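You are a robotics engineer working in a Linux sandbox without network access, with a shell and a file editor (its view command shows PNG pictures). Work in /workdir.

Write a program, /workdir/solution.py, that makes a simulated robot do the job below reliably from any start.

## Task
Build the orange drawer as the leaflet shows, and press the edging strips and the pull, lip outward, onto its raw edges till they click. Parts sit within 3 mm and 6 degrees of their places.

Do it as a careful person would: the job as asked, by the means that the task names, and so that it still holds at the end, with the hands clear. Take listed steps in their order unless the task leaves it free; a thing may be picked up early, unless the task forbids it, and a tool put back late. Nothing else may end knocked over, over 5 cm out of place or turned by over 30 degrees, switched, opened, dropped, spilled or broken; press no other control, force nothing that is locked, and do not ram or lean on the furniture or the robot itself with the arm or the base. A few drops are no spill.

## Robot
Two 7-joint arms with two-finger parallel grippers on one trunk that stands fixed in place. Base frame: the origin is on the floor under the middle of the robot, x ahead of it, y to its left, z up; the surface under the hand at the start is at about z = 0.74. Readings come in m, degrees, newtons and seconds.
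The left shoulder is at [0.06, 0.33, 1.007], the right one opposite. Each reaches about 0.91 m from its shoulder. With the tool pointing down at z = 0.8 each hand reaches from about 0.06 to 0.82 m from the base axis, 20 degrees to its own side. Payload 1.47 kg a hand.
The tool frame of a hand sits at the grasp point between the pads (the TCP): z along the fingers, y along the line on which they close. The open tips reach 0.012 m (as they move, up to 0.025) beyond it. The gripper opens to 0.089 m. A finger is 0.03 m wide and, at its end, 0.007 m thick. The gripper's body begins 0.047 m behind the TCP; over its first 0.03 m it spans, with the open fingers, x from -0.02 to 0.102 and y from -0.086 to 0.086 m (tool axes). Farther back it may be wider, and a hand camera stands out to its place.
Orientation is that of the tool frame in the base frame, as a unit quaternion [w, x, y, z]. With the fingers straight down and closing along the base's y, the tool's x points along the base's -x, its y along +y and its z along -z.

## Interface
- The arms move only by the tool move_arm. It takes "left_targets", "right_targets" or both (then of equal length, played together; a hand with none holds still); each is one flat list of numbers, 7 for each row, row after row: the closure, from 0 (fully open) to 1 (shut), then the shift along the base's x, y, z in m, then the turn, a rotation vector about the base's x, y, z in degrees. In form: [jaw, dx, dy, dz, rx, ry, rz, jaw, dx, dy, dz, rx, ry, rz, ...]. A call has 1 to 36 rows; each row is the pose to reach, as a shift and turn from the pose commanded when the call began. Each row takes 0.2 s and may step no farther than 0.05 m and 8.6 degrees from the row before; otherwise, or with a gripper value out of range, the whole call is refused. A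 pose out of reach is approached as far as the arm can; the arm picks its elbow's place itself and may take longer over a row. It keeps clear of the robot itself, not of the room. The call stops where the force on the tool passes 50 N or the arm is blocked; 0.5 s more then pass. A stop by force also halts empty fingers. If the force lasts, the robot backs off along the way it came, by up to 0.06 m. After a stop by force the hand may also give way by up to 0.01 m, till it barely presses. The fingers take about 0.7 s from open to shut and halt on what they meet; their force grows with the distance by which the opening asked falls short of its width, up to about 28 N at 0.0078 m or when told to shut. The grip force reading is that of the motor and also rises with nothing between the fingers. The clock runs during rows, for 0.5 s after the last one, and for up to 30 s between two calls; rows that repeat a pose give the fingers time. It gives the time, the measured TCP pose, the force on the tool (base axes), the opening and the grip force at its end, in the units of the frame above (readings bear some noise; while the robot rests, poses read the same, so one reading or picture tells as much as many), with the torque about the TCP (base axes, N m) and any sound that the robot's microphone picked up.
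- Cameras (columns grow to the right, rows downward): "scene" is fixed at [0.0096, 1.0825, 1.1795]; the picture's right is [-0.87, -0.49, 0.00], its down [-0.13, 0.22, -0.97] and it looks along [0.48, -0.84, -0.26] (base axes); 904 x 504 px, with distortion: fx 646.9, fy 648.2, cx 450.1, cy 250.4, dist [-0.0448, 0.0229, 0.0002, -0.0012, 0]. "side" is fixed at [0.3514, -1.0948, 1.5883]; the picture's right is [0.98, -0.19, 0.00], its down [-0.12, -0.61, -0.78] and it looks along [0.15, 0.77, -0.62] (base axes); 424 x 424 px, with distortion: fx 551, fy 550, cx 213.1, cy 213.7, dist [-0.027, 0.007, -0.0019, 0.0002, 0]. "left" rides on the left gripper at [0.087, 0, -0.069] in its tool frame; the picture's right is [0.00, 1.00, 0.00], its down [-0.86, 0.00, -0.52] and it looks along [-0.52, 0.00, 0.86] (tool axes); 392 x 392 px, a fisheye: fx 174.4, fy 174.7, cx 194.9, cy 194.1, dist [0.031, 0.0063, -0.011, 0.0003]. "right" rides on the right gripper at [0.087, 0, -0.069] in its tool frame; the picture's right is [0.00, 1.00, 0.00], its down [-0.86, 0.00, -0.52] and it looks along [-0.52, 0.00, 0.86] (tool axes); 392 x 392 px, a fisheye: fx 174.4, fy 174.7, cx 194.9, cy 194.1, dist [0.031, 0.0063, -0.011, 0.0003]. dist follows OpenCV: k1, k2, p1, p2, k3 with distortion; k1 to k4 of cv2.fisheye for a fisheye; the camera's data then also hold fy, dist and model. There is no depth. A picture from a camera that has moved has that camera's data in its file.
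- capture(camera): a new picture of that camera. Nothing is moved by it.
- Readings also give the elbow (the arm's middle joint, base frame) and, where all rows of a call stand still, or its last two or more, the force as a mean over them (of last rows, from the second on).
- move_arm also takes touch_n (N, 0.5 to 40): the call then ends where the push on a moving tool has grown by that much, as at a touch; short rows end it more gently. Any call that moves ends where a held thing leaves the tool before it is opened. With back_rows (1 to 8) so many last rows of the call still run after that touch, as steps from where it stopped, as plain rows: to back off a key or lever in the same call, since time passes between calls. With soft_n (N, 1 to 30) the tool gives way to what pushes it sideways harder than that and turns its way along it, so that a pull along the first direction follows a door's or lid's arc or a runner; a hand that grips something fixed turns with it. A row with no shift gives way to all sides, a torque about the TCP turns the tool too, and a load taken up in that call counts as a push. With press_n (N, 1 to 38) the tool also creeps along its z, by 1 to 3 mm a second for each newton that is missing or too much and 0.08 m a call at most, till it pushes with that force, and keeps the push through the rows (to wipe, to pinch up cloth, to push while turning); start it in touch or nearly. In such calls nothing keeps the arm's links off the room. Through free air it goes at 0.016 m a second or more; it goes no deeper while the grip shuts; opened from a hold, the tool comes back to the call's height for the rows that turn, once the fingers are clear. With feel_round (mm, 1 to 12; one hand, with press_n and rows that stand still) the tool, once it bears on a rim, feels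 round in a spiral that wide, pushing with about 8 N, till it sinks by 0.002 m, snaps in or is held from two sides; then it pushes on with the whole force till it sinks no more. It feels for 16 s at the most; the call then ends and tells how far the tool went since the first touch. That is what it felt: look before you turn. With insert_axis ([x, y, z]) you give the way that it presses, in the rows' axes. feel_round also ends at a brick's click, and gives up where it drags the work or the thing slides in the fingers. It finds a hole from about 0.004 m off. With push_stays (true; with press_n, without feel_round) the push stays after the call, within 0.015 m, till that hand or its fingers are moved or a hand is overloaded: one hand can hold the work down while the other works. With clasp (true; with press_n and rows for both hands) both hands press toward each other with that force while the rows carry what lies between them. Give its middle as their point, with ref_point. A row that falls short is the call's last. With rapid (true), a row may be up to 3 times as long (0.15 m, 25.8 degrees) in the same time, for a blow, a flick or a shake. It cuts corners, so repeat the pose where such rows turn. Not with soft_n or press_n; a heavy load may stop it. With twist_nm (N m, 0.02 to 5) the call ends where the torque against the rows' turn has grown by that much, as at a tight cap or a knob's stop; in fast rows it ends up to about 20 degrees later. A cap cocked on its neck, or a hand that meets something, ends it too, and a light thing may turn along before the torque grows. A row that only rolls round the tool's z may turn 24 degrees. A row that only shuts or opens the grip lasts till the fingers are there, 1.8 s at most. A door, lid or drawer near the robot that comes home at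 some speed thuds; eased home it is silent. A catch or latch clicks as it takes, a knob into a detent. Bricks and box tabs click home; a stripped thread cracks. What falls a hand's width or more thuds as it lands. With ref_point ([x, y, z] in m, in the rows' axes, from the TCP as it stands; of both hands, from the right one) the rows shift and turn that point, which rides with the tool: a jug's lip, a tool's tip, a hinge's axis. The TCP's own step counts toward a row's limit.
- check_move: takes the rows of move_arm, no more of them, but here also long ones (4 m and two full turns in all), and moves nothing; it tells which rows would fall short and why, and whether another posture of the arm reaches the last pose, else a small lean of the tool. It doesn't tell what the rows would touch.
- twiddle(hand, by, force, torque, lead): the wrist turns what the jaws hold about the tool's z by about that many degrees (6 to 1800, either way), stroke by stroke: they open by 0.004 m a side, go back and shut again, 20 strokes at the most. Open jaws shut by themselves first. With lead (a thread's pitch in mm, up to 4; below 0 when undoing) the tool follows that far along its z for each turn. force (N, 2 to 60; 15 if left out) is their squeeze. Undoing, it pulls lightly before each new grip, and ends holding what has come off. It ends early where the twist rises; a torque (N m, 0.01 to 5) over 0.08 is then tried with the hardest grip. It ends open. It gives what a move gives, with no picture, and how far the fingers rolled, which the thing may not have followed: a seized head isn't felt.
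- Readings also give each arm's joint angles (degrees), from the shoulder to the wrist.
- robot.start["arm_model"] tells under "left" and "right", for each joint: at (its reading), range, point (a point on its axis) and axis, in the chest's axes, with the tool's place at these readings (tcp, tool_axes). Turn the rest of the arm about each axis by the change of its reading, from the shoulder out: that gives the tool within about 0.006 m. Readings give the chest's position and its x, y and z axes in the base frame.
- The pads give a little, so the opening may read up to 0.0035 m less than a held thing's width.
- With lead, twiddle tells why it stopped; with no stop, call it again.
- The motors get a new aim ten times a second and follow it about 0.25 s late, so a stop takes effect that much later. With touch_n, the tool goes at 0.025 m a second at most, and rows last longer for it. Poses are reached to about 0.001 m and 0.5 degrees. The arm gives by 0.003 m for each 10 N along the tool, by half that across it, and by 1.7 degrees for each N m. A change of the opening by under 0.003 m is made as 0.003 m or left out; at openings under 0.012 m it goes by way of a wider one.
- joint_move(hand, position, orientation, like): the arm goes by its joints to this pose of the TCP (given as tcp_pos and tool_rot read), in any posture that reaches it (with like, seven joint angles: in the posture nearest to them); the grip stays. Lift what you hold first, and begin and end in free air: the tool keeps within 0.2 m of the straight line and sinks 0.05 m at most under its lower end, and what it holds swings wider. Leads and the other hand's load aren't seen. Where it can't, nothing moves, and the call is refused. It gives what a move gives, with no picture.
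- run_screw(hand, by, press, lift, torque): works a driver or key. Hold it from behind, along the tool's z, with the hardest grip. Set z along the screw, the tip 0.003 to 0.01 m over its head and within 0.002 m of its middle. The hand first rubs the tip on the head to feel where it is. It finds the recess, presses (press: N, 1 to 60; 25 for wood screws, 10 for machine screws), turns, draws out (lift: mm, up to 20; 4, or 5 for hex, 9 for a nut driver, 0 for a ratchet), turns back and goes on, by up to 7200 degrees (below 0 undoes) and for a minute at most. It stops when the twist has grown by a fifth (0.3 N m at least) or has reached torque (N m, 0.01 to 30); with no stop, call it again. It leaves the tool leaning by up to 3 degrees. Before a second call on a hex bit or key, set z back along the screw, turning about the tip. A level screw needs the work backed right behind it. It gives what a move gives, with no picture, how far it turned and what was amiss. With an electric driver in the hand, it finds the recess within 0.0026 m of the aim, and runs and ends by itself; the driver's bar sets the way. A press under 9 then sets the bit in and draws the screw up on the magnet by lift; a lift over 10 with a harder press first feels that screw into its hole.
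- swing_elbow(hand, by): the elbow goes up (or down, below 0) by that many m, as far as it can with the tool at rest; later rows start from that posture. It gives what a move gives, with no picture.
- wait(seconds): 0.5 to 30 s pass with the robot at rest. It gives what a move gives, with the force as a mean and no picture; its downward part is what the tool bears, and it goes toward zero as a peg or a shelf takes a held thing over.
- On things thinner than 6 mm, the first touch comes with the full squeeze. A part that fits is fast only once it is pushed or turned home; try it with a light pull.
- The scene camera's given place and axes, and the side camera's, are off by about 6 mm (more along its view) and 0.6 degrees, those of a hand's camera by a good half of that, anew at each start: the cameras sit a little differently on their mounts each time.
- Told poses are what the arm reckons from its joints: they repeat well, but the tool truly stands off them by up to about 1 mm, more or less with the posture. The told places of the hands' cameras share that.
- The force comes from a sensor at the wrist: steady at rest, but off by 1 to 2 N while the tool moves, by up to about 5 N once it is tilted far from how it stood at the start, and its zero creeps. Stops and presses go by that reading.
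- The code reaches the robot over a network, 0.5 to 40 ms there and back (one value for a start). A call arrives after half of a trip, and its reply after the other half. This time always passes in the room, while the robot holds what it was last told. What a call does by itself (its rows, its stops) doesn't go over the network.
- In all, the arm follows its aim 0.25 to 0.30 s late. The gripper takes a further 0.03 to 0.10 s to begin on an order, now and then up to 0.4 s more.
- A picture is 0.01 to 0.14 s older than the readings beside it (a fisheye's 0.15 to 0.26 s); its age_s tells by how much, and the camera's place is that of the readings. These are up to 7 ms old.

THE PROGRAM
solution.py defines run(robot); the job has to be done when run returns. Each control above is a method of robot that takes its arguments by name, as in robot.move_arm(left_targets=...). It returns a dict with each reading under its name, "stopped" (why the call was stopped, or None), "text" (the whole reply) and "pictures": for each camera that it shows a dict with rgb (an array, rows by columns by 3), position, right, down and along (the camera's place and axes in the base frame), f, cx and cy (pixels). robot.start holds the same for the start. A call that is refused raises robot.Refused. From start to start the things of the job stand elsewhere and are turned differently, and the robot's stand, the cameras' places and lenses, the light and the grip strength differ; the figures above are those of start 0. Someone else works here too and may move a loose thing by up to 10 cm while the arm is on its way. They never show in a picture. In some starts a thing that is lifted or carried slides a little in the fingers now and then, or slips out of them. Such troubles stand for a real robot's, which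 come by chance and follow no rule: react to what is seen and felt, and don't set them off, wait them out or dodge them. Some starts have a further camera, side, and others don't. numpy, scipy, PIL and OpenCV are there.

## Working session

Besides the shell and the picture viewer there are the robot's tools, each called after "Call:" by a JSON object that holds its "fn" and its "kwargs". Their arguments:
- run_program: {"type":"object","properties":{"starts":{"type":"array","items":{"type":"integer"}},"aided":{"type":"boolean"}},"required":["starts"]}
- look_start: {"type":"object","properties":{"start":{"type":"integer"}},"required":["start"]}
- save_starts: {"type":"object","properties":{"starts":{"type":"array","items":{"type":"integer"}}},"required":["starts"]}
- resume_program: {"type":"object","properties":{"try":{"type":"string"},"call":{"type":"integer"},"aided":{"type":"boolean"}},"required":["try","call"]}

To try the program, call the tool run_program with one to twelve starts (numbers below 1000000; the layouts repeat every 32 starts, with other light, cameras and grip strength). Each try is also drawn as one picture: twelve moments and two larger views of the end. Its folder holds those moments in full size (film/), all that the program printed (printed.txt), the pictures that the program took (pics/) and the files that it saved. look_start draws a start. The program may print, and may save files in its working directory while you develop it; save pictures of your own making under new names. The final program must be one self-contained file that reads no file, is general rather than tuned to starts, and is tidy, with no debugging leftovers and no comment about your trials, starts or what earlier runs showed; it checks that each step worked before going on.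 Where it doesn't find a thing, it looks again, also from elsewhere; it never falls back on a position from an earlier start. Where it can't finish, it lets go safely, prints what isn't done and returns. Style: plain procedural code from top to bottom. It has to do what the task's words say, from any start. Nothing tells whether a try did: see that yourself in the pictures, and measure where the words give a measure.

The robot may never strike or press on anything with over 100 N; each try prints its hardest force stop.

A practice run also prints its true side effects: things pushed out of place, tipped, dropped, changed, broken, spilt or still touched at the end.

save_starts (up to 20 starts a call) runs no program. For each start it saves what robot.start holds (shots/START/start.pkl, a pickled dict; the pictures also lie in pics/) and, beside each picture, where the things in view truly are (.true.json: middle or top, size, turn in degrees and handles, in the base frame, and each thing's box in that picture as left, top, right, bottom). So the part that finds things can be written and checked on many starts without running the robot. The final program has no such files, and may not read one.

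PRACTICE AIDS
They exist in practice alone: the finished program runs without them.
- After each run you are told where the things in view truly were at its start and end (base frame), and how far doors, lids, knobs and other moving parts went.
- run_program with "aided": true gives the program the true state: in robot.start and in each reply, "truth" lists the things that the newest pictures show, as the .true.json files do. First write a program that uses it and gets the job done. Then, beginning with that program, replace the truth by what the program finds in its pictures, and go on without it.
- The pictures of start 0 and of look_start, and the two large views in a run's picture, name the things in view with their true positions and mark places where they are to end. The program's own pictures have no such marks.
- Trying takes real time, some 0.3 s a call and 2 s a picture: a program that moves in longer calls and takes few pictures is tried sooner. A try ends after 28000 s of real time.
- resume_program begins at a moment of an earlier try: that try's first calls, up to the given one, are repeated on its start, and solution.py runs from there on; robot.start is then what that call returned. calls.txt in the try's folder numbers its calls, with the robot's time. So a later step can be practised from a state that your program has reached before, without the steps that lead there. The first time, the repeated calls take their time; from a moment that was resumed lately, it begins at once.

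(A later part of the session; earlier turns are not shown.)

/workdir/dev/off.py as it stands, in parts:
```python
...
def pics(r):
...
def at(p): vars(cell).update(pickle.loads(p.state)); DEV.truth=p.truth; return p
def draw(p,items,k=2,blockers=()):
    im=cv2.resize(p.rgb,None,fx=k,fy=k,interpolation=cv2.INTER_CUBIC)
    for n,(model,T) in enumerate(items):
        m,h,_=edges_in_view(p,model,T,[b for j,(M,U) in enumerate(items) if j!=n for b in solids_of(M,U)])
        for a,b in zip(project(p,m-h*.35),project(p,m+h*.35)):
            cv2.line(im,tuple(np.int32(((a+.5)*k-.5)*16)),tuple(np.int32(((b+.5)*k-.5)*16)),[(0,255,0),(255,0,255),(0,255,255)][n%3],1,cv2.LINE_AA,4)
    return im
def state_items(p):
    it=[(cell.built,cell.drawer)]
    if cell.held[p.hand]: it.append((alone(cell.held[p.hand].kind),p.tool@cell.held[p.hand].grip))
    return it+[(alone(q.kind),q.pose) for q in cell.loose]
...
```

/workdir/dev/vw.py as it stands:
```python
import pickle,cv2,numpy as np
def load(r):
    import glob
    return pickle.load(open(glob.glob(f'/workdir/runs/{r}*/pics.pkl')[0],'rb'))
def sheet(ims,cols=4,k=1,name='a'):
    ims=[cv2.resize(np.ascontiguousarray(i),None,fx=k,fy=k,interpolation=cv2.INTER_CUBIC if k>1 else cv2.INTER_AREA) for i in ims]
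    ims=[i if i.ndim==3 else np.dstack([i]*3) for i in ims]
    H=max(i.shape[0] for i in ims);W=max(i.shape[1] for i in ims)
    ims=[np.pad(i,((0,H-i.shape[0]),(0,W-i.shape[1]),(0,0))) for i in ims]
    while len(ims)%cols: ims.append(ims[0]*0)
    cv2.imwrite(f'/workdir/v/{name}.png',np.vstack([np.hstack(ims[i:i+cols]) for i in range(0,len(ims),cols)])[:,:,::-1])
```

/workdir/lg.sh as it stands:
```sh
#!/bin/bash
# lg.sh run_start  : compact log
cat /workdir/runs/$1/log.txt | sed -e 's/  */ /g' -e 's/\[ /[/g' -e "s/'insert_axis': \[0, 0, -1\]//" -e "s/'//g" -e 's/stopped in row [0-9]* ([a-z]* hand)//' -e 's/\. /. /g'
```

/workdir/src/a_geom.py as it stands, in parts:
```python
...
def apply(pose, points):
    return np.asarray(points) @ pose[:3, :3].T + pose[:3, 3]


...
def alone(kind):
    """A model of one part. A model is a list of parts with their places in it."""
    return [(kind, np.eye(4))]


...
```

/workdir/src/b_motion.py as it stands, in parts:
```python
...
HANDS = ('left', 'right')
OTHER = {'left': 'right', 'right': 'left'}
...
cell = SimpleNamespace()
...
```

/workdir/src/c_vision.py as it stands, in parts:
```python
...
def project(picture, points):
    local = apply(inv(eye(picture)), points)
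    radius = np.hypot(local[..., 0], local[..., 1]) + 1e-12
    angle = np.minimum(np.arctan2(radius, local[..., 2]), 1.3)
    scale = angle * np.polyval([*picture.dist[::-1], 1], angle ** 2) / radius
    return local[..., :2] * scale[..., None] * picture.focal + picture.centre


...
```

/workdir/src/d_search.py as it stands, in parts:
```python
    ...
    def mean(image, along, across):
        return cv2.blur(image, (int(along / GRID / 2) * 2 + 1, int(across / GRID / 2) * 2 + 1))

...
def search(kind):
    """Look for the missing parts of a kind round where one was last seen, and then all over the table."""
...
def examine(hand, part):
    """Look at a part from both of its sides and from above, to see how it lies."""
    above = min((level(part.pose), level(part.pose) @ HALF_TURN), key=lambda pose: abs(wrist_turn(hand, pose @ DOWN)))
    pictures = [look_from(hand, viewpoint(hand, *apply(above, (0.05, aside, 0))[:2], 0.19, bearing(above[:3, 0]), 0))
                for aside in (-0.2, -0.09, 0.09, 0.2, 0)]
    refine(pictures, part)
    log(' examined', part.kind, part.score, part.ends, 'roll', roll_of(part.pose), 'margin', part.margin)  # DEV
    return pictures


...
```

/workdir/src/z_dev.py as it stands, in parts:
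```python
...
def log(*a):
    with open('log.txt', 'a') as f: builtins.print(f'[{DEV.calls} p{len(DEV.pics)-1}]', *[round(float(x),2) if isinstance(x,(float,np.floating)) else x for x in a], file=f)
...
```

Call:
{"fn": "run_program", "kwargs": {"starts": [7,5,10,4,0,6,11,15], "aided": true}}

```text
start 7: the program ran to its end; ended at 333 s after 194 calls; force stops 0; side effects: none; picture: runs/012_start7/film.png
truly, at the start (base frame, m): drawer bottom middle [0.498, 0.011, 0.753], turned -6.0 degrees; orange drawer front middle [0.681, 0.242, 0.769], turned -82.0 degrees; long drawer back middle [0.525, 0.265, 0.771], turned -90.0 degrees; slotted drawer side middle [0.47, 0.265, 0.771], turned -90.0 degrees; slotted drawer side middle [0.415, 0.265, 0.771], turned -90.0 degrees; long divider middle [0.599, -0.315, 0.765], turned -90.0 degrees; long divider middle [0.638, -0.315, 0.765], turned -90.0 degrees; short divider middle [0.482, -0.315, 0.765], turned -90.0 degrees; short divider middle [0.521, -0.315, 0.765], turned -90.0 degrees; short divider middle [0.56, -0.315, 0.765], turned -90.0 degrees; short edging strip middle [0.322, -0.349, 0.748], turned -95.0 degrees; short edging strip middle [0.404, -0.315, 0.761], turned -90.0 degrees; long edging strip middle [0.443, -0.315, 0.761], turned -90.0 degrees; edge pull strip middle [0.333, 0.261, 0.752], turned 98.0 degrees; leaflet middle [0.817, -0.118, 0.873], turned -84.0 degrees
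truly, at the end (base frame, m): drawer bottom middle [0.498, 0.01, 0.753], turned -6.0 degrees; orange drawer front middle [0.681, 0.242, 0.769], turned -82.0 degrees; long drawer back middle [0.506, 0.088, 0.781], turned -6.0 degrees; slotted drawer side middle [0.365, 0.02, 0.748], turned -95.0 degrees; slotted drawer side middle [0.415, 0.265, 0.771], turned -90.0 degrees; long divider middle [0.599, -0.315, 0.765], turned -90.0 degrees; long divider middle [0.638, -0.315, 0.765], turned -90.0 degrees; short divider middle [0.482, -0.315, 0.765], turned -90.0 degrees; short divider middle [0.521, -0.315, 0.765], turned -90.0 degrees; short divider middle [0.56, -0.315, 0.765], turned -90.0 degrees; short edging strip middle [0.322, -0.349, 0.748], turned -95.0 degrees; short edging strip middle [0.404, -0.315, 0.761], turned -90.0 degrees; long edging strip middle [0.443, -0.315, 0.761], turned -90.0 degrees; edge pull strip middle [0.333, 0.261, 0.752], turned 98.0 degrees
Trouble: the side does not sit in its place
Trouble: the side is no longer where it was seen
Trouble: the side slipped out of the fingers
Trouble: the side is no longer where it was seen
Not done: side, side, front, long divider, long divider, short divider, short divider, short divider, long strip, short strip, short strip, pull

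start 5: the program ran to its end; ended at 951 s after 547 calls; force stops 0; side effects: none; picture: runs/012_start5/film.png
truly, at the start (base frame, m): drawer bottom middle [0.649, 0.074, 0.753], turned -44.0 degrees; orange drawer front middle [0.68, 0.365, 0.775], turned -90.0 degrees; long drawer back middle [0.625, 0.365, 0.771], turned -90.0 degrees; slotted drawer side middle [0.57, 0.365, 0.771], turned -90.0 degrees; slotted drawer side middle [0.878, 0.364, 0.765], turned 103.0 degrees; long divider middle [0.699, -0.215, 0.765], turned -90.0 degrees; long divider middle [0.738, -0.215, 0.765], turned -90.0 degrees; short divider middle [0.582, -0.215, 0.765], turned -90.0 degrees; short divider middle [0.621, -0.215, 0.765], turned -90.0 degrees; short divider middle [0.66, -0.215, 0.765], turned -90.0 degrees; short edging strip middle [0.437, -0.016, 0.747], turned 59.0 degrees; short edging strip middle [0.471, -0.217, 0.753], turned -177.0 degrees; long edging strip middle [0.787, -0.252, 0.747], turned -90.0 degrees; edge pull strip middle [0.52, 0.436, 0.759], turned 90.0 degrees
truly, at the end (base frame, m): drawer bottom middle [0.537, 0.073, 0.753], turned -46.0 degrees; orange drawer front middle [0.48, 0.017, 0.785], turned 134.0 degrees; long drawer back middle [0.592, 0.127, 0.781], turned 135.0 degrees; slotted drawer side middle [0.468, 0.143, 0.781], turned -135.0 degrees; slotted drawer side middle [0.605, 0.003, 0.781], turned 44.0 degrees; long divider middle [0.553, 0.09, 0.775], turned 134.0 degrees; long divider middle [0.519, 0.057, 0.775], turned 134.0 degrees; short divider middle [0.536, 0.073, 0.775], turned -135.0 degrees; short divider middle [0.504, 0.106, 0.775], turned -135.0 degrees; short divider middle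 [0.569, 0.04, 0.775], turned -135.0 degrees; short edging strip middle [0.468, 0.143, 0.808], turned 44.0 degrees; short edging strip middle [0.605, 0.003, 0.808], turned -135.0 degrees; long edging strip middle [0.592, 0.127, 0.808], turned 134.0 degrees; edge pull strip middle [0.476, 0.013, 0.816], turned -46.0 degrees
Trouble: the fingers did not get round the long strip
The drawer is built.

start 10: the program ran to its end; ended at 707 s after 389 calls; force stops 0; side effects: none; picture: runs/012_start10/film.png
truly, at the start (base frame, m): drawer bottom middle [0.704, 0.102, 0.753], turned -89.0 degrees; orange drawer front middle [0.852, 0.494, 0.769], turned 134.0 degrees; long drawer back middle [0.675, 0.415, 0.771], turned -90.0 degrees; slotted drawer side middle [0.783, 0.306, 0.765], turned -23.0 degrees; slotted drawer side middle [0.565, 0.415, 0.771], turned -90.0 degrees; long divider middle [0.749, -0.165, 0.765], turned -90.0 degrees; long divider middle [0.788, -0.165, 0.765], turned -90.0 degrees; short divider middle [0.632, -0.165, 0.765], turned -90.0 degrees; short divider middle [0.671, -0.165, 0.765], turned -90.0 degrees; short divider middle [0.71, -0.165, 0.765], turned -90.0 degrees; short edging strip middle [0.515, -0.165, 0.761], turned -90.0 degrees; short edging strip middle [0.47, -0.125, 0.747], turned -84.0 degrees; long edging strip middle [0.593, -0.165, 0.761], turned -90.0 degrees; edge pull strip middle [0.509, 0.415, 0.761], turned -90.0 degrees
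truly, at the end (base frame, m): drawer bottom middle [0.55, 0.102, 0.753], turned -70.0 degrees; orange drawer front middle [0.476, 0.075, 0.785], turned -70.0 degrees; long drawer back middle [0.623, 0.129, 0.781], turned 110.0 degrees; slotted drawer side middle [0.584, 0.01, 0.781], turned 20.0 degrees; slotted drawer side middle [0.516, 0.194, 0.781], turned -160.0 degrees; long divider middle [0.572, 0.11, 0.775], turned -70.0 degrees; long divider middle [0.523, 0.045, 0.792], turned 108.0 degrees; short divider middle [0.632, -0.165, 0.765], turned -90.0 degrees; short divider middle [0.671, -0.165, 0.765], turned -90.0 degrees; short divider middle [0.71, -0.165, 0.765], turned -90.0 degrees; short edging strip middle [0.515, -0.165, 0.761], turned -90.0 degrees; short edging strip middle [0.47, -0.125, 0.747], turned -84.0 degrees; long edging strip middle [0.593, -0.165, 0.761], turned -90.0 degrees; edge pull strip middle [0.509, 0.415, 0.761], turned -90.0 degrees
Trouble: the long divider does not sit in its place
Trouble: the long divider does not sit in its place
Trouble: the fingers did not get round the long divider
Trouble: the long divider is no longer where it was seen
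Not done: long divider, short divider, short divider, short divider, long strip, short strip, short strip, pull

start 4: the program ran to its end; ended at 458 s after 265 calls; force stops 0; side effects: none; picture: runs/012_start4/film.png
truly, at the start (base frame, m): drawer bottom middle [0.533, -0.101, 0.753], turned -99.0 degrees; orange drawer front middle [0.63, 0.215, 0.775], turned -90.0 degrees; long drawer back middle [0.575, 0.215, 0.771], turned -90.0 degrees; slotted drawer side middle [0.375, 0.308, 0.765], turned -101.0 degrees; slotted drawer side middle [0.681, -0.024, 0.765], turned 97.0 degrees; long divider middle [0.649, -0.365, 0.765], turned -90.0 degrees; long divider middle [0.688, -0.365, 0.765], turned -90.0 degrees; short divider middle [0.532, -0.365, 0.765], turned -90.0 degrees; short divider middle [0.571, -0.365, 0.765], turned -90.0 degrees; short divider middle [0.61, -0.365, 0.765], turned -90.0 degrees; short edging strip middle [0.415, -0.365, 0.761], turned -90.0 degrees; short edging strip middle [0.365, -0.331, 0.747], turned 103.0 degrees; long edging strip middle [0.493, -0.365, 0.761], turned -90.0 degrees; edge pull strip middle [0.375, 0.073, 0.746], turned -90.0 degrees
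truly, at the end (base frame, m): drawer bottom middle [0.54, -0.107, 0.753], turned -99.0 degrees; orange drawer front middle [0.63, 0.215, 0.775], turned -90.0 degrees; long drawer back middle [0.617, -0.119, 0.781], turned -99.0 degrees; slotted drawer side middle [0.375, 0.308, 0.765], turned -101.0 degrees; slotted drawer side middle [0.681, -0.024, 0.765], turned 97.0 degrees; long divider middle [0.649, -0.365, 0.765], turned -90.0 degrees; long divider middle [0.688, -0.365, 0.765], turned -90.0 degrees; short divider middle [0.532, -0.365, 0.765], turned -90.0 degrees; short divider middle [0.571, -0.365, 0.765], turned -90.0 degrees; short divider middle [0.61, -0.365, 0.765], turned -90.0 degrees; short edging strip middle [0.415, -0.365, 0.761], turned -90.0 degrees; short edging strip middle [0.365, -0.331, 0.747], turned 103.0 degrees; long edging strip middle [0.493, -0.365, 0.761], turned -90.0 degrees; edge pull strip middle [0.375, 0.073, 0.746], turned -90.0 degrees
Trouble: the back does not sit in its place
Trouble: the back does not sit in its place
Trouble: the back does not sit in its place
Trouble: the back does not sit in its place
Not done: back, side, side, front, long divider, long divider, short divider, short divider, short divider, long strip, short strip, short strip, pull

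start 0: the program ran to its end; ended at 2094 s after 1103 calls; force stops 0; side effects: none; picture: runs/012_start0/film.png
truly, at the start (base frame, m): drawer bottom middle [0.646, -0.079, 0.753], turned 9.0 degrees; orange drawer front middle [0.793, 0.227, 0.769], turned -87.0 degrees; long drawer back middle [0.735, 0.193, 0.765], turned -91.0 degrees; slotted drawer side middle [0.493, 0.071, 0.765], turned -5.0 degrees; slotted drawer side middle [0.515, 0.265, 0.771], turned -90.0 degrees; long divider middle [0.699, -0.315, 0.765], turned -90.0 degrees; long divider middle [0.738, -0.315, 0.765], turned -90.0 degrees; short divider middle [0.582, -0.315, 0.765], turned -90.0 degrees; short divider middle [0.621, -0.315, 0.765], turned -90.0 degrees; short divider middle [0.66, -0.315, 0.765], turned -90.0 degrees; short edging strip middle [0.437, -0.383, 0.746], turned 114.0 degrees; short edging strip middle [0.504, -0.315, 0.761], turned -90.0 degrees; long edging strip middle [0.543, -0.315, 0.761], turned -90.0 degrees; edge pull strip middle [0.459, 0.265, 0.761], turned -90.0 degrees
truly, at the end (base frame, m): drawer bottom middle [0.552, -0.057, 0.753], turned 10.0 degrees; orange drawer front middle [0.566, -0.134, 0.785], turned 10.0 degrees; long drawer back middle [0.539, 0.02, 0.781], turned 10.0 degrees; slotted drawer side middle [0.456, -0.074, 0.781], turned -80.0 degrees; slotted drawer side middle [0.649, -0.039, 0.781], turned 100.0 degrees; long divider middle [0.548, -0.033, 0.775], turned -170.0 degrees; long divider middle [0.556, -0.08, 0.775], turned -170.0 degrees; short divider middle [0.552, -0.057, 0.775], turned -80.0 degrees; short divider middle [0.507, -0.065, 0.775], turned -80.0 degrees; short divider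 middle [0.598, -0.048, 0.775], turned -80.0 degrees; short edging strip middle [0.649, -0.039, 0.808], turned -80.0 degrees; short edging strip middle [0.456, -0.074, 0.808], turned -80.0 degrees; long edging strip middle [0.539, 0.02, 0.808], turned -170.0 degrees; edge pull strip middle [0.581, 0.14, 0.746], turned 0.0 degrees
Trouble: the side does not sit in its place
Trouble: the side does not sit in its place
Trouble: the side does not go into its place
Trouble: the pull does not go into its place
Trouble: the pull does not go into its place
Trouble: the pull does not go into its place
Trouble: the pull does not go into its place
Not done: pull

start 6: the program ran to its end; ended at 1018 s after 583 calls; force stops 0; side effects: none; picture: runs/012_start6/film.png
truly, at the start (base frame, m): drawer bottom middle [0.603, -0.051, 0.753], turned 169.0 degrees; orange drawer front middle [0.63, 0.315, 0.775], turned -90.0 degrees; long drawer back middle [0.48, 0.195, 0.765], turned 3.0 degrees; slotted drawer side middle [0.776, 0.263, 0.765], turned 40.0 degrees; slotted drawer side middle [0.465, 0.315, 0.771], turned -90.0 degrees; long divider middle [0.649, -0.265, 0.765], turned -90.0 degrees; long divider middle [0.688, -0.265, 0.765], turned -90.0 degrees; short divider middle [0.532, -0.265, 0.765], turned -90.0 degrees; short divider middle [0.571, -0.265, 0.765], turned -90.0 degrees; short divider middle [0.61, -0.265, 0.765], turned -90.0 degrees; short edging strip middle [0.42, -0.08, 0.747], turned -112.0 degrees; short edging strip middle [0.454, -0.265, 0.761], turned -90.0 degrees; long edging strip middle [0.363, -0.331, 0.747], turned 98.0 degrees; edge pull strip middle [0.512, 0.384, 0.76], turned -89.0 degrees
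truly, at the end (base frame, m): drawer bottom middle [0.543, -0.052, 0.753], turned 167.0 degrees; orange drawer front middle [0.56, 0.025, 0.785], turned -12.0 degrees; long drawer back middle [0.526, -0.128, 0.781], turned -13.0 degrees; slotted drawer side middle [0.447, -0.031, 0.781], turned -102.0 degrees; slotted drawer side middle [0.639, -0.073, 0.781], turned 77.0 degrees; long divider middle [0.538, -0.075, 0.775], turned 167.0 degrees; long divider middle [0.549, -0.029, 0.775], turned -13.0 degrees; short divider middle [0.543, -0.052, 0.775], turned -102.0 degrees; short divider middle [0.588, -0.062, 0.775], turned -103.0 degrees; short divider middle [0.498, -0.042, 0.775], turned -102.0 degrees; short edging strip middle [0.639, -0.073, 0.808], turned -103.0 degrees; short edging strip middle [0.447, -0.031, 0.808], turned -102.0 degrees; long edging strip middle [0.526, -0.128, 0.808], turned 167.0 degrees; edge pull strip middle [0.561, 0.032, 0.816], turned 168.0 degrees
Trouble: the long divider slipped out of the fingers
Trouble: the fingers did not get round the long divider
The drawer is built.

start 11: the program ran to its end; ended at 1056 s after 624 calls; force stops 0; side effects: none; picture: runs/012_start11/film.png
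truly, at the start (base frame, m): drawer bottom middle [0.684, 0.0, 0.753], turned -82.0 degrees; orange drawer front middle [0.786, 0.288, 0.769], turned -98.0 degrees; long drawer back middle [0.675, 0.315, 0.771], turned -90.0 degrees; slotted drawer side middle [0.505, 0.006, 0.765], turned 134.0 degrees; slotted drawer side middle [0.457, 0.35, 0.765], turned 96.0 degrees; long divider middle [0.749, -0.265, 0.765], turned -90.0 degrees; long divider middle [0.788, -0.265, 0.765], turned -90.0 degrees; short divider middle [0.632, -0.265, 0.765], turned -90.0 degrees; short divider middle [0.671, -0.265, 0.765], turned -90.0 degrees; short divider middle [0.71, -0.265, 0.765], turned -90.0 degrees; short edging strip middle [0.515, -0.265, 0.761], turned -90.0 degrees; short edging strip middle [0.554, -0.265, 0.761], turned -90.0 degrees; long edging strip middle [0.593, -0.265, 0.761], turned -90.0 degrees; edge pull strip middle [0.509, 0.315, 0.761], turned -90.0 degrees
truly, at the end (base frame, m): drawer bottom middle [0.606, 0.011, 0.753], turned -75.0 degrees; orange drawer front middle [0.529, -0.01, 0.785], turned 105.0 degrees; long drawer back middle [0.681, 0.031, 0.781], turned -75.0 degrees; slotted drawer side middle [0.581, 0.106, 0.781], turned -165.0 degrees; slotted drawer side middle [0.631, -0.084, 0.781], turned 15.0 degrees; long divider middle [0.629, 0.018, 0.775], turned -75.0 degrees; long divider middle [0.583, 0.006, 0.775], turned -75.0 degrees; short divider middle [0.606, 0.011, 0.775], turned -165.0 degrees; short divider middle [0.594, 0.056, 0.775], turned -165.0 degrees; short divider middle [0.618, -0.033, 0.775], turned -165.0 degrees; short edging strip middle [0.515, -0.265, 0.761], turned -90.0 degrees; short edging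 strip middle [0.554, -0.265, 0.761], turned -90.0 degrees; long edging strip middle [0.744, -0.376, 0.746], turned 180.0 degrees; edge pull strip middle [0.509, 0.315, 0.761], turned -90.0 degrees
Trouble: the long strip does not go into its place
Trouble: the second hand did not get hold of the long strip
Trouble: the long strip does not go into its place
Trouble: the fingers did not get round the long strip
Not done: long strip, short strip, short strip, pull

start 15: the program ran to its end; ended at 438 s after 263 calls; force stops 0; side effects: none; picture: runs/012_start15/film.png
truly, at the start (base frame, m): drawer bottom middle [0.588, 0.006, 0.753], turned 179.0 degrees; orange drawer front middle [0.58, 0.315, 0.775], turned -90.0 degrees; long drawer back middle [0.441, 0.151, 0.765], turned 12.0 degrees; slotted drawer side middle [0.69, 0.232, 0.765], turned -121.0 degrees; slotted drawer side middle [0.415, 0.311, 0.771], turned -90.0 degrees; long divider middle [0.599, -0.265, 0.765], turned -90.0 degrees; long divider middle [0.638, -0.265, 0.765], turned -90.0 degrees; short divider middle [0.482, -0.265, 0.765], turned -90.0 degrees; short divider middle [0.521, -0.265, 0.765], turned -90.0 degrees; short divider middle [0.56, -0.265, 0.765], turned -90.0 degrees; short edging strip middle [0.365, -0.265, 0.761], turned -90.0 degrees; short edging strip middle [0.404, -0.265, 0.761], turned -90.0 degrees; long edging strip middle [0.409, -0.157, 0.747], turned -173.0 degrees; edge pull strip middle [0.359, 0.315, 0.761], turned -90.0 degrees
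truly, at the end (base frame, m): drawer bottom middle [0.58, 0.003, 0.753], turned 178.0 degrees; orange drawer front middle [0.58, 0.315, 0.775], turned -90.0 degrees; long drawer back middle [0.578, -0.075, 0.781], turned -2.0 degrees; slotted drawer side middle [0.678, 0.0, 0.781], turned 88.0 degrees; slotted drawer side middle [0.66, 0.36, 0.765], turned -90.0 degrees; long divider middle [0.599, -0.265, 0.765], turned -90.0 degrees; long divider middle [0.638, -0.265, 0.765], turned -90.0 degrees; short divider middle [0.482, -0.265, 0.765], turned -90.0 degrees; short divider middle [0.521, -0.265, 0.765], turned -90.0 degrees; short divider middle [0.56, -0.265, 0.765], turned -90.0 degrees; short edging strip middle [0.365, -0.265, 0.761], turned -90.0 degrees; short edging strip middle [0.404, -0.265, 0.761], turned -90.0 degrees; long edging strip middle [0.409, -0.157, 0.747], turned -173.0 degrees; edge pull strip middle [0.359, 0.315, 0.761], turned -90.0 degrees
Trouble: the side does not sit in its place
Trouble: the side is no longer where it was seen
Trouble: the side does not go into its place
Trouble: the side does not go into its place
Not done: side, side, front, long divider, long divider, short divider, short divider, short divider, long strip, short strip, short strip, pull
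```

```bash
cd /workdir && cat > sm.sh <<'E'
#!/bin/bash
# sm.sh run : short summary of every start of a run
for d in /workdir/runs/$1_*; do b=$(basename $d); echo "== $b"; /workdir/lg.sh $b | grep -E "TROUBLE|END|DRAG|hand over|put down|UNWIND|SHORT${2:+|$2}" | cut -c1-${W:-110} | head -${N:-14}; done
E
chmod +x sm.sh; ./sm.sh 012
```

```text
== 012_start0
[59 p26] DRAG 105.0 right
[134 p38] TROUBLE the side does not sit in its place
[187 p51] TROUBLE the side does not sit in its place
[210 p61] SHORT left [175.3, -71.0, -92.2, 90.2, -70.8, 87.9, 8.0] [-41.85 -0.03 0.17 0.13 0.28 0.22]
[213 p61] UNWIND left [48.9, 19.9, 1.8, 72.6, -0.5, 87.5, -26.0] [0.62 0.8 -0.4 -0.16 -0.02 0.15]
[219 p62] hand over left side [180. 0. 54.5 21.81] to 0 0
[240 p69] SHORT right [-48.4, 60.3, 96.4, 123.3, -61.3, 78.5, -29.6] [-1.13 -0.84 3.95 -0.09 -0.1 -0.09]
[249 p72] SHORT right [-48.8, 56.4, 94.9, 123.6, -58.3, 74.8, -30.2] [-2.2 -1.04 3.45 0.13 0.28 0.08]
[261 p76] SHORT right [-48.3, 48.7, 91.9, 123.9, -53.0, 69.2, -32.5] [-1.81 -0.98 4.14 0.15 -0.48 -0.11]
[270 p79] SHORT right [-48.9, 45.9, 90.8, 124.5, -50.5, 65.6, -33.9] [-2.72 -0.97 3.81 -0.31 0.1 -0.04]
[285 p84] SHORT right [-48.1, 36.9, 87.1, 125.2, -42.0, 59.1, -38.8] [-1.96 -1.71 3.93 0.11 0.03 -0.27]
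[297 p88] SHORT right [-46.9, 31.6, 84.3, 125.6, -36.3, 55.4, -42.1] [-2.55 -2.05 3.86 0.23 0.17 0.24]
[311 p93] TROUBLE the side does not go into its place
[311 p93] put down side [580. -480. 740. 0. 0. 0.]
== 012_start10
[58 p26] DRAG 185.0 left
[216 p49] SHORT right [13.2, 48.3, 46.9, 76.7, -33.4, 69.8, -47.4] [1.27 -4.46 14.55 1.16 -0.12 -0.04]
[245 p52] TROUBLE the long divider does not sit in its place
[273 p63] hand over right long divider [180. 0. -75. 20.36] to 0 0
[312 p69] TROUBLE the long divider does not sit in its place
[313 p69] SHORT left [117.1, -20.5, -87.9, 141.5, -68.1, 33.4, 82.6] [-4.3 -0.52 9.47 -0.09 0.07 -0.14]
[365 p92] TROUBLE the fingers did not get round the long divider
[388 p103] TROUBLE the long divider is no longer where it was seen
[389 p103] END 8
== 012_start11
[66 p28] put down side [580. 460. 740. 0. 0. 90.]
[72 p28] DRAG 90.0 left
[95 p33] SHORT left [175.3, -76.3, -91.3, 53.8, -78.1, 96.8, -24.9] [-2.23 4.21 0.67 0.07 0.09 -0.09]
[98 p33] UNWIND left [23.8, 19.9, 2.6, 72.8, -1.1, 87.4, -48.3] [0.22 -0.16 0.5 0.11 -0.23 -0.16]
[352 p72] hand over right long strip [-0. 0. -0. 7.05] to -180 -75.0
[364 p76] hand over left long strip [180. 0. -75. 1.5] to 270 75.0
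[376 p80] hand over right long strip [-90. 0. 75. 7.5] to -180 -75.0
[388 p84] hand over left long strip [180. 0. -75. 1.5] to 270 75.0
[400 p88] hand over right long strip [-90. 0. 75. 7.5] to -180 -75.0
[412 p92] hand over left long strip [180. 0. -75. 1.5] to 270 75.0
[424 p96] hand over right long strip [-90. 0. 75. 7.5] to -180 -75.0
[436 p100] hand over left long strip [180. 0. -75. 1.5] to 270 75.0
[448 p104] TROUBLE the long strip does not go into its place
[448 p104] put down long strip [740. -380. 740. 0. 0. 0.]
== 012_start15
[58 p26] DRAG 10.0 right
[133 p37] TROUBLE the side does not sit in its place
[155 p48] TROUBLE the side is no longer where it was seen
[207 p67] TROUBLE the side does not go into its place
[207 p67] put down side [660. 360. 740. 0. 0. 90.]
[255 p81] TROUBLE the side does not go into its place
[255 p81] put down side [660. 360. 740. 0. 0. 90.]
[263 p81] END 12
== 012_start4
[67 p27] SHORT left [175.6, -73.4, -89.1, 81.6, -74.2, 92.6, -20.2] [-2.78 103.9 -1.36 -0.18 -0.07 -0.59]
[70 p27] UNWIND left [37.3, 19.7, 2.0, 73.0, -0.7, 87.3, -59.6] [-0.17 -0.32 0.1 0. 0. 0.3 ]
[97 p29] TROUBLE the back does not sit in its place
[154 p43] TROUBLE the back does not sit in its place
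[209 p56] TROUBLE the back does not sit in its place
[264 p69] TROUBLE the back does not sit in its place
[265 p69] END 13
== 012_start5
[76 p33] put down short strip [480. -340. 740. 0. 0. 0.]
[82 p33] DRAG 120.0 left
[350 p73] TROUBLE the fingers did not get round the long strip
[470 p102] hand over right short strip [180. -0. -54.2 2.02] to 0 0
[547 p117] END 0
== 012_start6
[76 p33] put down short strip [500. -400. 740. 0. 0. 0.]
[82 p33] DRAG 65.0 right
[120 p44] SHORT left [65.5, 43.9, -31.8, 71.9, 23.1, 70.6, 20.3] [-0.72 0.47 3.58 -0.18 0.04 0.01]
[254 p62] TROUBLE the long divider slipped out of the fingers
[281 p73] TROUBLE the fingers did not get round the long divider
[307 p84] hand over right long divider [90. -0. 75. 19.] to 0 0
[583 p136] END 0
== 012_start7
[120 p33] TROUBLE the side does not sit in its place
[143 p44] TROUBLE the side is no longer where it was seen
[170 p55] TROUBLE the side slipped out of the fingers
[193 p66] TROUBLE the side is no longer where it was seen
[194 p66] END 12
```

```bash
cd /workdir && for s in 4 7 15 10 5 6; do echo "== $s"; ./lg.sh 012_start$s | grep PRESSED | sed 's/.*PRESSED//; s/ong //; s/hort //; s/ider//' | tr '\n' ';' | cut -c1-620; echo; done; ./lg.sh 012_start4 | awk -F'[[ ]' '$2>=70 && $2<=88' | cut -c1-170
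```

```text
== 4
 back [-2.41 -2.59] 0; back [-2.35 -2.62] 0; back [-2.77 -2.29] 0; back [-2.91 -2.92] 0; back [-3.07 -2.89] 0; back [-3.03 -3.19] 0; back [-2.61 -2.78] 0; back [-2.74 -2.89] 0;

== 7
 back [-1.73 -1.92] 0; side [-2.79 -2.64] 0; side [-2.18 -2.77] 0;

== 15
 back [-1.55 -1.75] 0; side [-2.18 -2.58] 0; side [-2.41 -2.66] 0;

== 10
 back [-2.18 -2.06] 0; side [-1.61 -1.66] 0; side [-1.91 -1.8 ] 0; front [-1.79 -2.07] 0; ldiv [-2.04 -2.01] 0; ldiv [-2.76 -2.66] 0; ldiv [-2.78 -2.79] 0; ldiv [9.24 31.63] 0; ldiv [-6.59 28.56] 0;

== 5
 back [-1.69 -1.69] 0; side [-1.2 -1.21] 0; side [-2.12 -2.24] 0; front [-2.33 -2.26] 0; ldiv [-2.39 -2.4 ] 0; ldiv [-2.49 -2.48] 0; sdiv [-2.16 -2.05] 0; sdiv [-1.79 -2.03] 0; sdiv [-1.45 -1.06] 0; lstrip [-1.71 -1.71 -1.59] 1; sstrip [3.56 -1.22 -1.23] 1; sstrip [-1.06 -1.17 -1.19] 1; sstrip [-0.51 -0.71 -0.68] 1; pull [-0.79 -0.88 -0.89] 1;

== 6
 back [-2.37 -2.36] 0; side [-1.48 -1.93] 0; side [-1.62 -1.5 ] 0; front [-1.89 -1.95] 0; ldiv [-1.66 -1.83] 0; ldiv [-1.86 -1.86] 0; sdiv [-1.87 -2.16] 0; sdiv [-1.73 -1.78] 0; sdiv [-2.11 -2.21] 0; lstrip [0.16 -0.19 -0.17] 1; sstrip [0.14 0.19 -0.05] 1; sstrip [-0.1 -0.28 -0.2 ] 1; pull [0.05 -0.75 -0.95] 1;

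[70 p27] UNWIND left [37.3, 19.7, 2.0, 73.0, -0.7, 87.3, -59.6] [-0.17 -0.32 0.1 0. 0. 0.3 ]
[72 p28] held 0.84 0.75 [0.26 0.34 -0.09 0.01 0.11 -0.07]
[72 p28] drawer 0.79 [-0.22 0.31 1. 0.1 ]
[73 p28] call left {touch_n: 6} [609.7 -112.2 820.2] [0.2, 0.1, -1.4] [-0.02, 0.04, 0.01] 16.1 
[74 p29] held 0.86 0.75 [-0.09 -0.01 -0.19 0. 0.08 0.01]
[74 p29] drawer 0.81 [-0.65 -0.52 -0.29 -0.01]
[76 p29] call left {touch_n: 3} [610.1 -111.8 808.5] [0.9, 0.2, -1.6] [-0.02, -0.01, -0.04] 16.1 
[76 p29] entry True 4.53 [-0.06 -0.09 -0.14]
[77 p29] call left {touch_n: 24} [610. -111.9 803.8] [-3.6, 4.7, 12.6] [0.17, 0.24, -0.02] 16.1 
[77 p29] pushed -0.17 0
[83 p29] call left {touch_n: 4} [619. -48.9 830.2] [-0.1, 0.1, 0.6] [-0.02, 0.02, 0.01] 0.0 : TOUCH
[84 p29] call left {press_n: 28, } [623.4 -49.7 829.7] [-6.5, 7.5, 27.9] [0.14, 0.22, -0.09] 0.0 
[87 p29] call left {touch_n: 4} [599.1 -172.6 831. ] [-0.3, 0.1, 1.1] [0.01, 0.0, 0.0] 0.0 : TOUCH
[88 p29] call left {press_n: 28, } [602. -173.1 830.3] [-5.4, 7.0, 26.9] [0.45, 0.11, 0.05] 0.0 
```

```bash
cd /workdir && cat > dev/f1.py <<'E'
import re,glob,sys,numpy as np
np.set_printoptions(precision=1,suppress=True,linewidth=200)
for d in sorted(glob.glob(f'/workdir/runs/{sys.argv[1]}_*')):
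    prev=None; R={'left':[],'right':[]}
    for l in open(d+'/log.txt'):
        m=re.search(r'call (\w+) (\{.*\}) \[(.*?)\] \[(.*?)\]',l)
        if not m: continue
        p=np.array(m[3].split(),float); f=np.array(eval(m[4]))
        if 'press_n' in m[2] and 'feel' not in m[2] and f[2]>20:
            r=p[:2]-[60,330 if m[1]=='left' else -330]; u=r/np.linalg.norm(r); v=np.array([-u[1],u[0]])*(1 if m[1]=='left' else -1)
            R[m[1]].append([np.linalg.norm(r),f[:2]@u,f[:2]@v,f[2],(p-prev)[:2]@u,(p-prev)[:2]@v])
        prev=p
    print(d[-2:],*[f'{h[0]} {np.median(R[h],0)} max {abs(np.array(R[h])[:,4:]).max():.1f}' for h in R if R[h]])
E
python3 dev/f1.py 012; ./lg.sh 012_start0 | awk -F'[[ ]' '$2>=232 && $2<=250' | cut -c1-200;  ./lg.sh 012_start0 | grep -n -A14 'pick left pull' | head -24 | cut -c1-200
```

```text
t0 l [570.4  -9.2   2.1  28.1   2.   -0.2] max 3.4 r [595.6  -9.9   1.5  29.6   2.8   0.7] max 5.1
10 l [535.5  -8.1   1.6  27.9   1.6  -0.8] max 2.6
11 l [642.  -10.6  -0.6  27.8   2.6  -0.7] max 3.7
15 l [698.1  -9.4   1.9  27.4   3.5   1.6] max 5.1
t4 l [714.3  -9.3   2.   30.    3.6   1.7] max 5.4
t5 l [593.5  -9.1   1.2  28.5   2.8  -0.7] max 4.6 r [658.9 -14.1   0.8  30.3   3.   -0.6] max 4.9
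t6 l [598.5  -9.6   1.4  27.7   2.6  -0.4] max 4.1 r [523.9 -10.2   2.   30.5   1.7   1.6] max 3.1
t7 l [469.9 -10.6   1.8  27.4   2.7   1.5] max 3.3
[233 p67] held 0.53 0.71 [0.48 0.65 -0.34 -0.05 0.3 -0.01]
[233 p67] drawer 0.9 [3.39 1.12 -0.2 0.12]
[234 p67] call right {touch_n: 6} [449.8 -98.4 817.9] [0.5, -0.4, 0.2] [0.06, 0.07, 0.01] 16.1 
[235 p68] held 0.49 0.6 [-0.09 -0.01 -0.19 -0.02 -0.39 0.04]
[235 p68] drawer 0.87 [0.74 -0.45 0.95 0.08]
[237 p68] call right {touch_n: 3} [450.7 -97.1 814.3] [0.7, -0.4, 0.4] [0.06, 0.04, 0.02] 16.1 : TOUCH
[237 p68] entry False 10.9 [-0.16 0.79 0.09]
[238 p68] call right {press_n: 8, feel_round: 2, } [451.1 -99.4 813.6] [1.0, 1.6, 7.8] [0.17, 0.08, -0.05] 16.1 the right tool went since the first touch: [0.0006, -0.0023, -0.0007]
[239 p69] held 0.48 0.55 [0.16 0.12 -0.71 0.03 -0.5 -0.02]
[239 p69] drawer 0.87 [-1.03 1.29 -0.92 -0.09]
[239 p69] felt 11.84 [-3.55 1.82 -1.49]
[240 p69] SHORT right [-48.4, 60.3, 96.4, 123.3, -61.3, 78.5, -29.6] [-1.13 -0.84 3.95 -0.09 -0.1 -0.09]
[242 p70] held 0.53 0.69 [0.06 -0.06 0.03 0.07 0.25 -0.01]
[242 p70] drawer 0.9 [0.47 0.45 0.27 -0.34]
[243 p70] call right {touch_n: 6} [449.2 -97.2 817.9] [0.9, -0.7, 0.2] [0.11, 0.13, 0.0] 16.1 
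[244 p71] held 0.49 0.57 [-0.07 -0. -0.05 0.03 -0.21 0.01]
[244 p71] drawer 0.86 [0.46 -0.23 0.15 0.07]
[246 p71] call right {touch_n: 3} [450. -95.1 813.7] [1.0, 0.2, 0.3] [-0.02, 0.13, 0.0] 16.1 : TOUCH
[246 p71] entry False 11.54 [0.18 0.8 0.12]
[247 p71] call right {press_n: 8, feel_round: 2, } [451.1 -96.8 813. ] [0.9, 2.4, 8.1] [-0.11, 0.09, 0.02] 16.1 the right tool went since the first touch: [0.0013, -0.0017, -0.0007]
[248 p72] held 0.49 0.6 [0.04 -0.02 -0.65 0.03 -0.32 -0.02]
[248 p72] drawer 0.86 [-0.17 1.54 -0.28 -0.6 ]
[248 p72] felt 11.77 [-4.1 1.69 0.23]
[249 p72] SHORT right [-48.8, 56.4, 94.9, 123.6, -58.3, 74.8, -30.2] [-2.2 -1.04 3.45 0.13 0.28 0.08]
505:[736 p179] pick left pull 0.7 0.7 [0.04 0.35 -0.98 0. -0.15 0.04] roll 0 along 11.8 cost -0.48
506-[737 p179] call left {touch_n: 8} [459.1 253.5 806.8] [0.8, -0.4, 1.1] [0.09, 0.11, 0.02] 46.8 
507-[738 p179] call left {touch_n: 6} [458.5 253.6 787.4] [0.9, -0.6, 0.8] [0.13, 0.12, 0.02] 46.8 
508-[739 p179] gripped 31.2 of 31.0 [1.1 -0.1 1. ] [0.07, 0.09, 0.03]
509-[742 p180] held 0.65 0.0 [-6.15 0.12 7.93 0. -3.58 -0.37]
510-[742 p180] drawer 0.83 [-1.04 0.14 -0.29 -0.14]
511-[742 p180] hand over left pull [-0.01 -3.58 18.07 -1.54] to 180 -75.0
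512-[746 p182] held 0.79 0.6 [4.75 0.88 -6.16 3.96 4.1 0.66]
513-[747 p182] call right {touch_n: 4} [506.6 -45.8 946. ] [-1.7, -0.2, -0.2] [0.01, 0.01, -0.26] 41.1 
514-[749 p184] held 0.71 0.62 [1.03 -0.92 0.15 -1.54 -2.1 -0.18]
515-[750 p184] call right {touch_n: 4} [503.7 -17.3 948.8] [-1.5, -0.1, 0.1] [-0.04, 0.0, -0.22] 41.1 
516-[751 p184] gripped 17.9 of 17.6 [-1.8 -0.3 0. ] [0.07, -0.04, -0.26]
517-[754 p184] hand over right pull [180. 0. -75. 1.5] to 0 11.8
518-[758 p186] held 0.76 0.51 [1.49 0.36 -1.15 -3.89 -0.89 -0.06]
519-[759 p186] call left {touch_n: 4} [584.9 44.3 953.3] [-1.9, 1.4, -2.1] [-0.24, 0.01, 0.29] 55.1 
--
550:[825 p208] pick left pull 0.57 0.75 [0.76 -0.92 0.29 0.01 0.04 -0.25] roll -180 along -75.0 cost -0.13
551-[826 p208] call left {touch_n: 8} [486.6 135.9 793.8] [0.8, -0.6, 1.2] [0.12, 0.08, 0.01] 33.5 
552-[827 p208] call left {touch_n: 6} [486.5 133.1 768. ] [0.5, -0.4, 1.1] [0.12, 0.07, 0.02] 33.5 
553-[828 p208] gripped 18.5 of 17.6 [0.7 -0.7 1.3] [0.14, 0.05, -0.02]
554-[829 p208] hand over left pull [180. -0. -75. 4.15] to 0 11.8
555-[833 p210] held 0.74 0.65 [-0.96 1.21 -1.69 6.45 -0.05 -0.1 ]
556-[834 p210] call right {touch_n: 4} [583.1 -39.6 939.3] [-1.4, 0.0, 0.1] [-0.04, 0.02, -0.21] 55.1 
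557-[836 p212] held 0.71 0.72 [0.77 -0. 0.59 5.4 -1.14 -0.07]
```

```bash
cd /workdir && for s in 0 4 7 15 10 6 11 5; do ./lg.sh 012_start$s | grep -E 'examined' | sed 's/examined//; s/margin/m/; s/roll/r/; s/^\[[0-9]* /[/' | tr '\n' ';' | cut -c1-560; echo; done; cd dev; cat > v1.py <<'E'
from off import *
# v1.py run:pic[+]  ('+' draws the state noted at the following picture)
ims=[];C={}
for a in sys.argv[2:]:
    r,i=a.split(':'); r=r.replace('_','_start'); P=C[r]=C.get(r) or pics(r); n=i.count('+'); i=int(i.strip('+'))
    at(P[i+n]); p=P[i]; it=state_items(p); o=OTHER[p.hand]
    if cell.held[o]: it.append((alone(cell.held[o].kind),cell.aim[o]@cell.held[o].grip))
    ims.append(cv2.resize(draw(p,it,3),(int(sys.argv[1]),)*2,interpolation=cv2.INTER_AREA))
sheet(ims,min(len(ims),max(1,1900//int(sys.argv[1]))))
E
sed -i 's/g=sorted(glob.glob(f.\/workdir\/runs\/{r}\*.)); return g\[-1\]/return f"\/workdir\/runs\/{r}"/' off.py; python3 v1.py 620 012_0:180 012_0:58+ 012_10:62+
```

```text
[p48]  side 0.66 0.19 r 1.8 m 16;[p61]  side 0.64 0.53 r 179.64 m 2;[p98]  side 0.81 0.62 r 179.59 m 35;[p135]  long strip 0.76 0.79 r -3.57 m 51;[p152]  short strip 0.73 0.77 r -2.11 m 32;[p161]  short strip 0.78 0.79 r -35.75 m 40;[p178]  pull 0.7 0.64 r -0.49 m 58;[p207]  pull 0.67 0.68 r 174.87 m 46;[p236]  pull 0.71 0.62 r 14.26 m 62;[p268]  pull 0.7 0.62 r 13.21 m 52;

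[p39]  back 0.77 0.54 r -3.79 m 57;[p53]  back 0.68 0.35 r -3.69 m 47;[p66]  back 0.75 0.56 r -2.95 m 55;

[p43]  side 0.25 0.09 r 96.05 m 13;[p54]  side 0.43 0.07 r 1.7 m 14;[p65]  side 0.27 0.08 r 99.38 m 19;

[p47]  side 0.32 0.26 r 118.78 m 5;[p58]  side 0.83 0.76 r 0.1 m 47;[p72]  side 0.85 0.69 r 0.11 m 51;

[p62]  long divider 0.73 0.19 r -179.55 m 13;[p91]  long divider 0.41 0.16 r 178.64 m 1;[p102]  long divider 0.17 0.17 r 3.93 m 2;

[p31]  short strip 0.78 0.86 r -2.51 m 37;[p72]  long divider 0.81 0.63 r 89.42 m 38;[p83]  long divider 0.91 0.87 r 89.93 m 54;[p107]  long strip 0.85 0.82 r 0.4 m 46;[p116]  short strip 0.81 0.87 r -1.07 m 43;[p124]  short strip 0.71 0.75 r -4.07 m 31;[p133]  pull 0.75 0.63 r -28.64 m 47;

[p40]  side 0.89 0.77 r 0.07 m 44;[p71]  long strip 0.7 0.65 r -0.19 m 43;[p109]  long strip 0.57 0.28 r -86.45 m 3;[p119]  long strip 0.75 0.75 r 89.85 m 59;[p157]  long strip 0.62 0.43 r -17.67 m 19;

[p31]  short strip 0.86 0.86 r -0.78 m 31;[p72]  long strip 0.83 0.78 r 0.43 m 38;[p83]  long strip 0.87 0.78 r -0.72 m 47;[p92]  short strip 0.86 0.83 r 0.61 m 48;[p101]  short strip 0.73 0.86 r 174.74 m 12;[p114]  pull 0.71 0.54 r -1.54 m 51;
```

View /workdir/v/a.png

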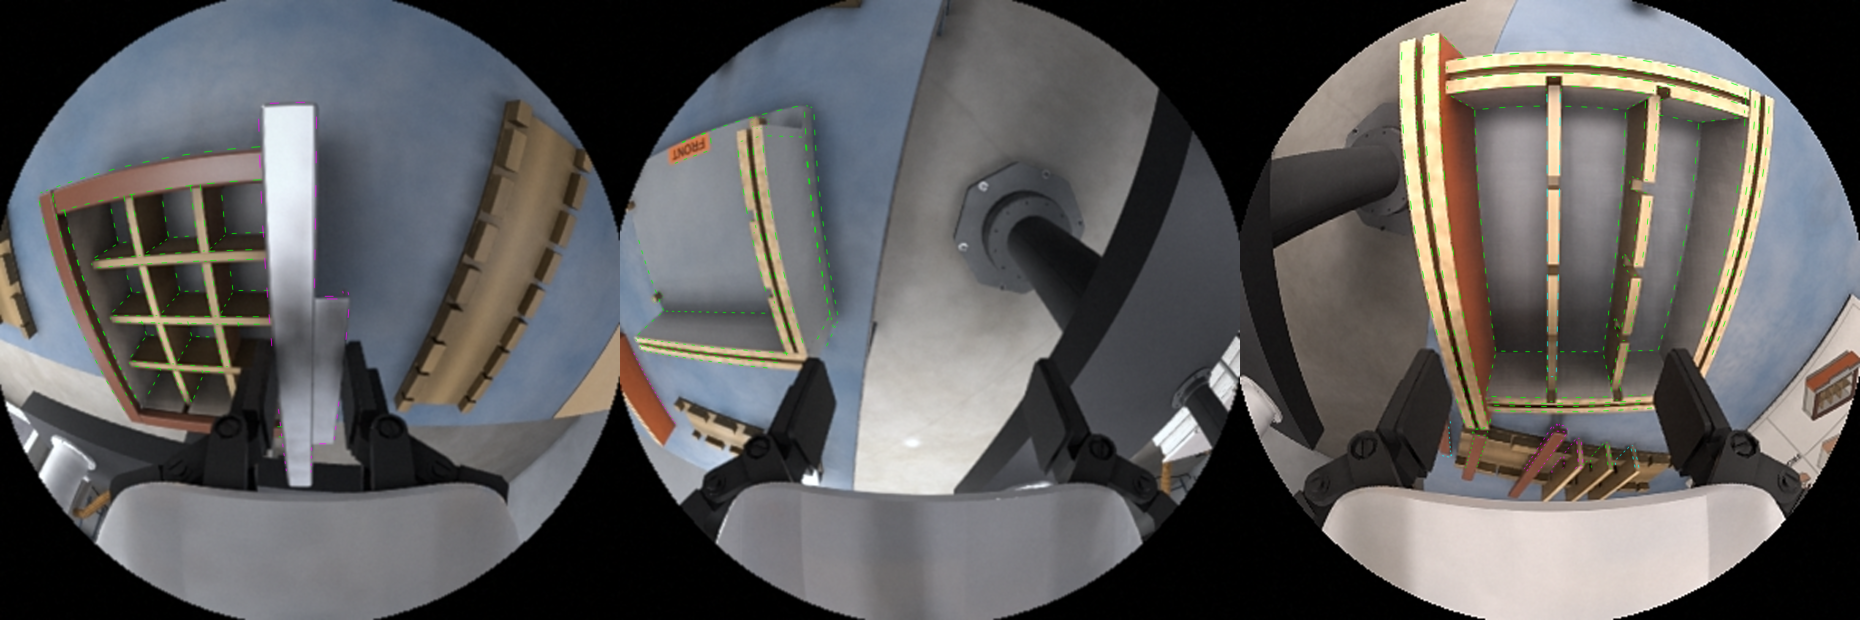

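```bash
cd /workdir/dev; cat > v2.py <<'E'
from off import *
# v2.py half-size run:pic[+] : zoom on the held part
ims=[];C={};R=int(sys.argv[1])
for a in sys.argv[2:]:
    r,i=a.split(':'); r=r.replace('_','_start'); P=C[r]=C.get(r) or pics(r); n=i.count('+'); i=int(i.strip('+'))
    at(P[i+n]); p=P[i]; h=[h for h in HANDS if cell.held[h]][0]; part=cell.held[h]
    T=(p.tool if h==p.hand else P[i-1].tool)@part.grip; k=5
    im=draw(p,[(alone(part.kind),T)],k); c=np.clip(project(p,apply(T,[(-.05,0,0),(.05,0,0)])).mean(0),R,392-R)
    ims.append(cv2.resize(cv2.getRectSubPix(im,(R*k,2*R*k),tuple(float(v) for v in c*k)),(316,632),interpolation=cv2.INTER_AREA))
sheet(ims,min(len(ims),6))
E
python3 v2.py 110 012_0:181++ 012_0:182++ 012_0:185++ 012_0:186++ 012_0:209++ 012_0:210++ 012_0:163++ 012_0:164++ 012_5:103++ 012_5:104++ 012_6:85++ 012_6:86++; cd ..; ./lg.sh 012_start0 | grep -v ' call ' | grep -A16 'pick right short strip' | tail -17 | cut -c1-120
```

```text
[670 p162] pick right short strip 0.74 0.85 [0.52 -0.05 -0.57 -0.01 0.1 0.04] roll -35.75 along 54.2 cost 0.75
[673 p162] gripped 17.9 of 17.17 [-0.8 -0.4 0.5] [0.04, -0.12, 0.01]
[674 p162] hand over right short strip [-35.75 0. 54.2 11.23] to -180 -54.2
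[678 p164] held 0.78 0.81 [-0.97 0.7 0.6 6.76 -0.79 0.09]
[681 p166] held 0.75 0.7 [0.89 -0.17 -0.48 2.23 0.96 -0.23]
[683 p166] gripped 16.4 of 15.4 [-1.8 0.1 -1. ] [-0.06, -0.06, 0.26]
[686 p166] hand over left short strip [180. -0. -54.2 1.5] to 0 0
[690 p168] held 0.77 0.67 [1.03 -0.05 0.55 -2.26 -1.23 -0.48]
[693 p170] held 0.74 0.85 [-1.64 0.01 -0.92 0.63 1.56 0.3 ]
[695 p170] gripped 16.1 of 15.4 [-1.3 -0.5 -0.3] [0.05, -0.01, -0.16]
[700 p171] held 0.75 0.78 [0.29 0.54 -0.57 -0.01 0.67 -0.09]
[700 p171] drawer 0.86 [0.11 -0.01 -0.75 -0.1 ]
[702 p172] held 0.72 0.65 [-0.03 -0.06 -0.52 -0. -0.73 0.11]
[702 p172] drawer 0.85 [0.41 -0.11 1.17 -0.06]
[704 p172] entry False 5.53 [0.06 -0.3 -0.08]
[706 p173] held 0.75 0.88 [-0. 0.01 -0.66 -0. -0.89 -0.12]
[706 p173] drawer 0.88 [-0.48 0.07 -0.39 0.11]
```

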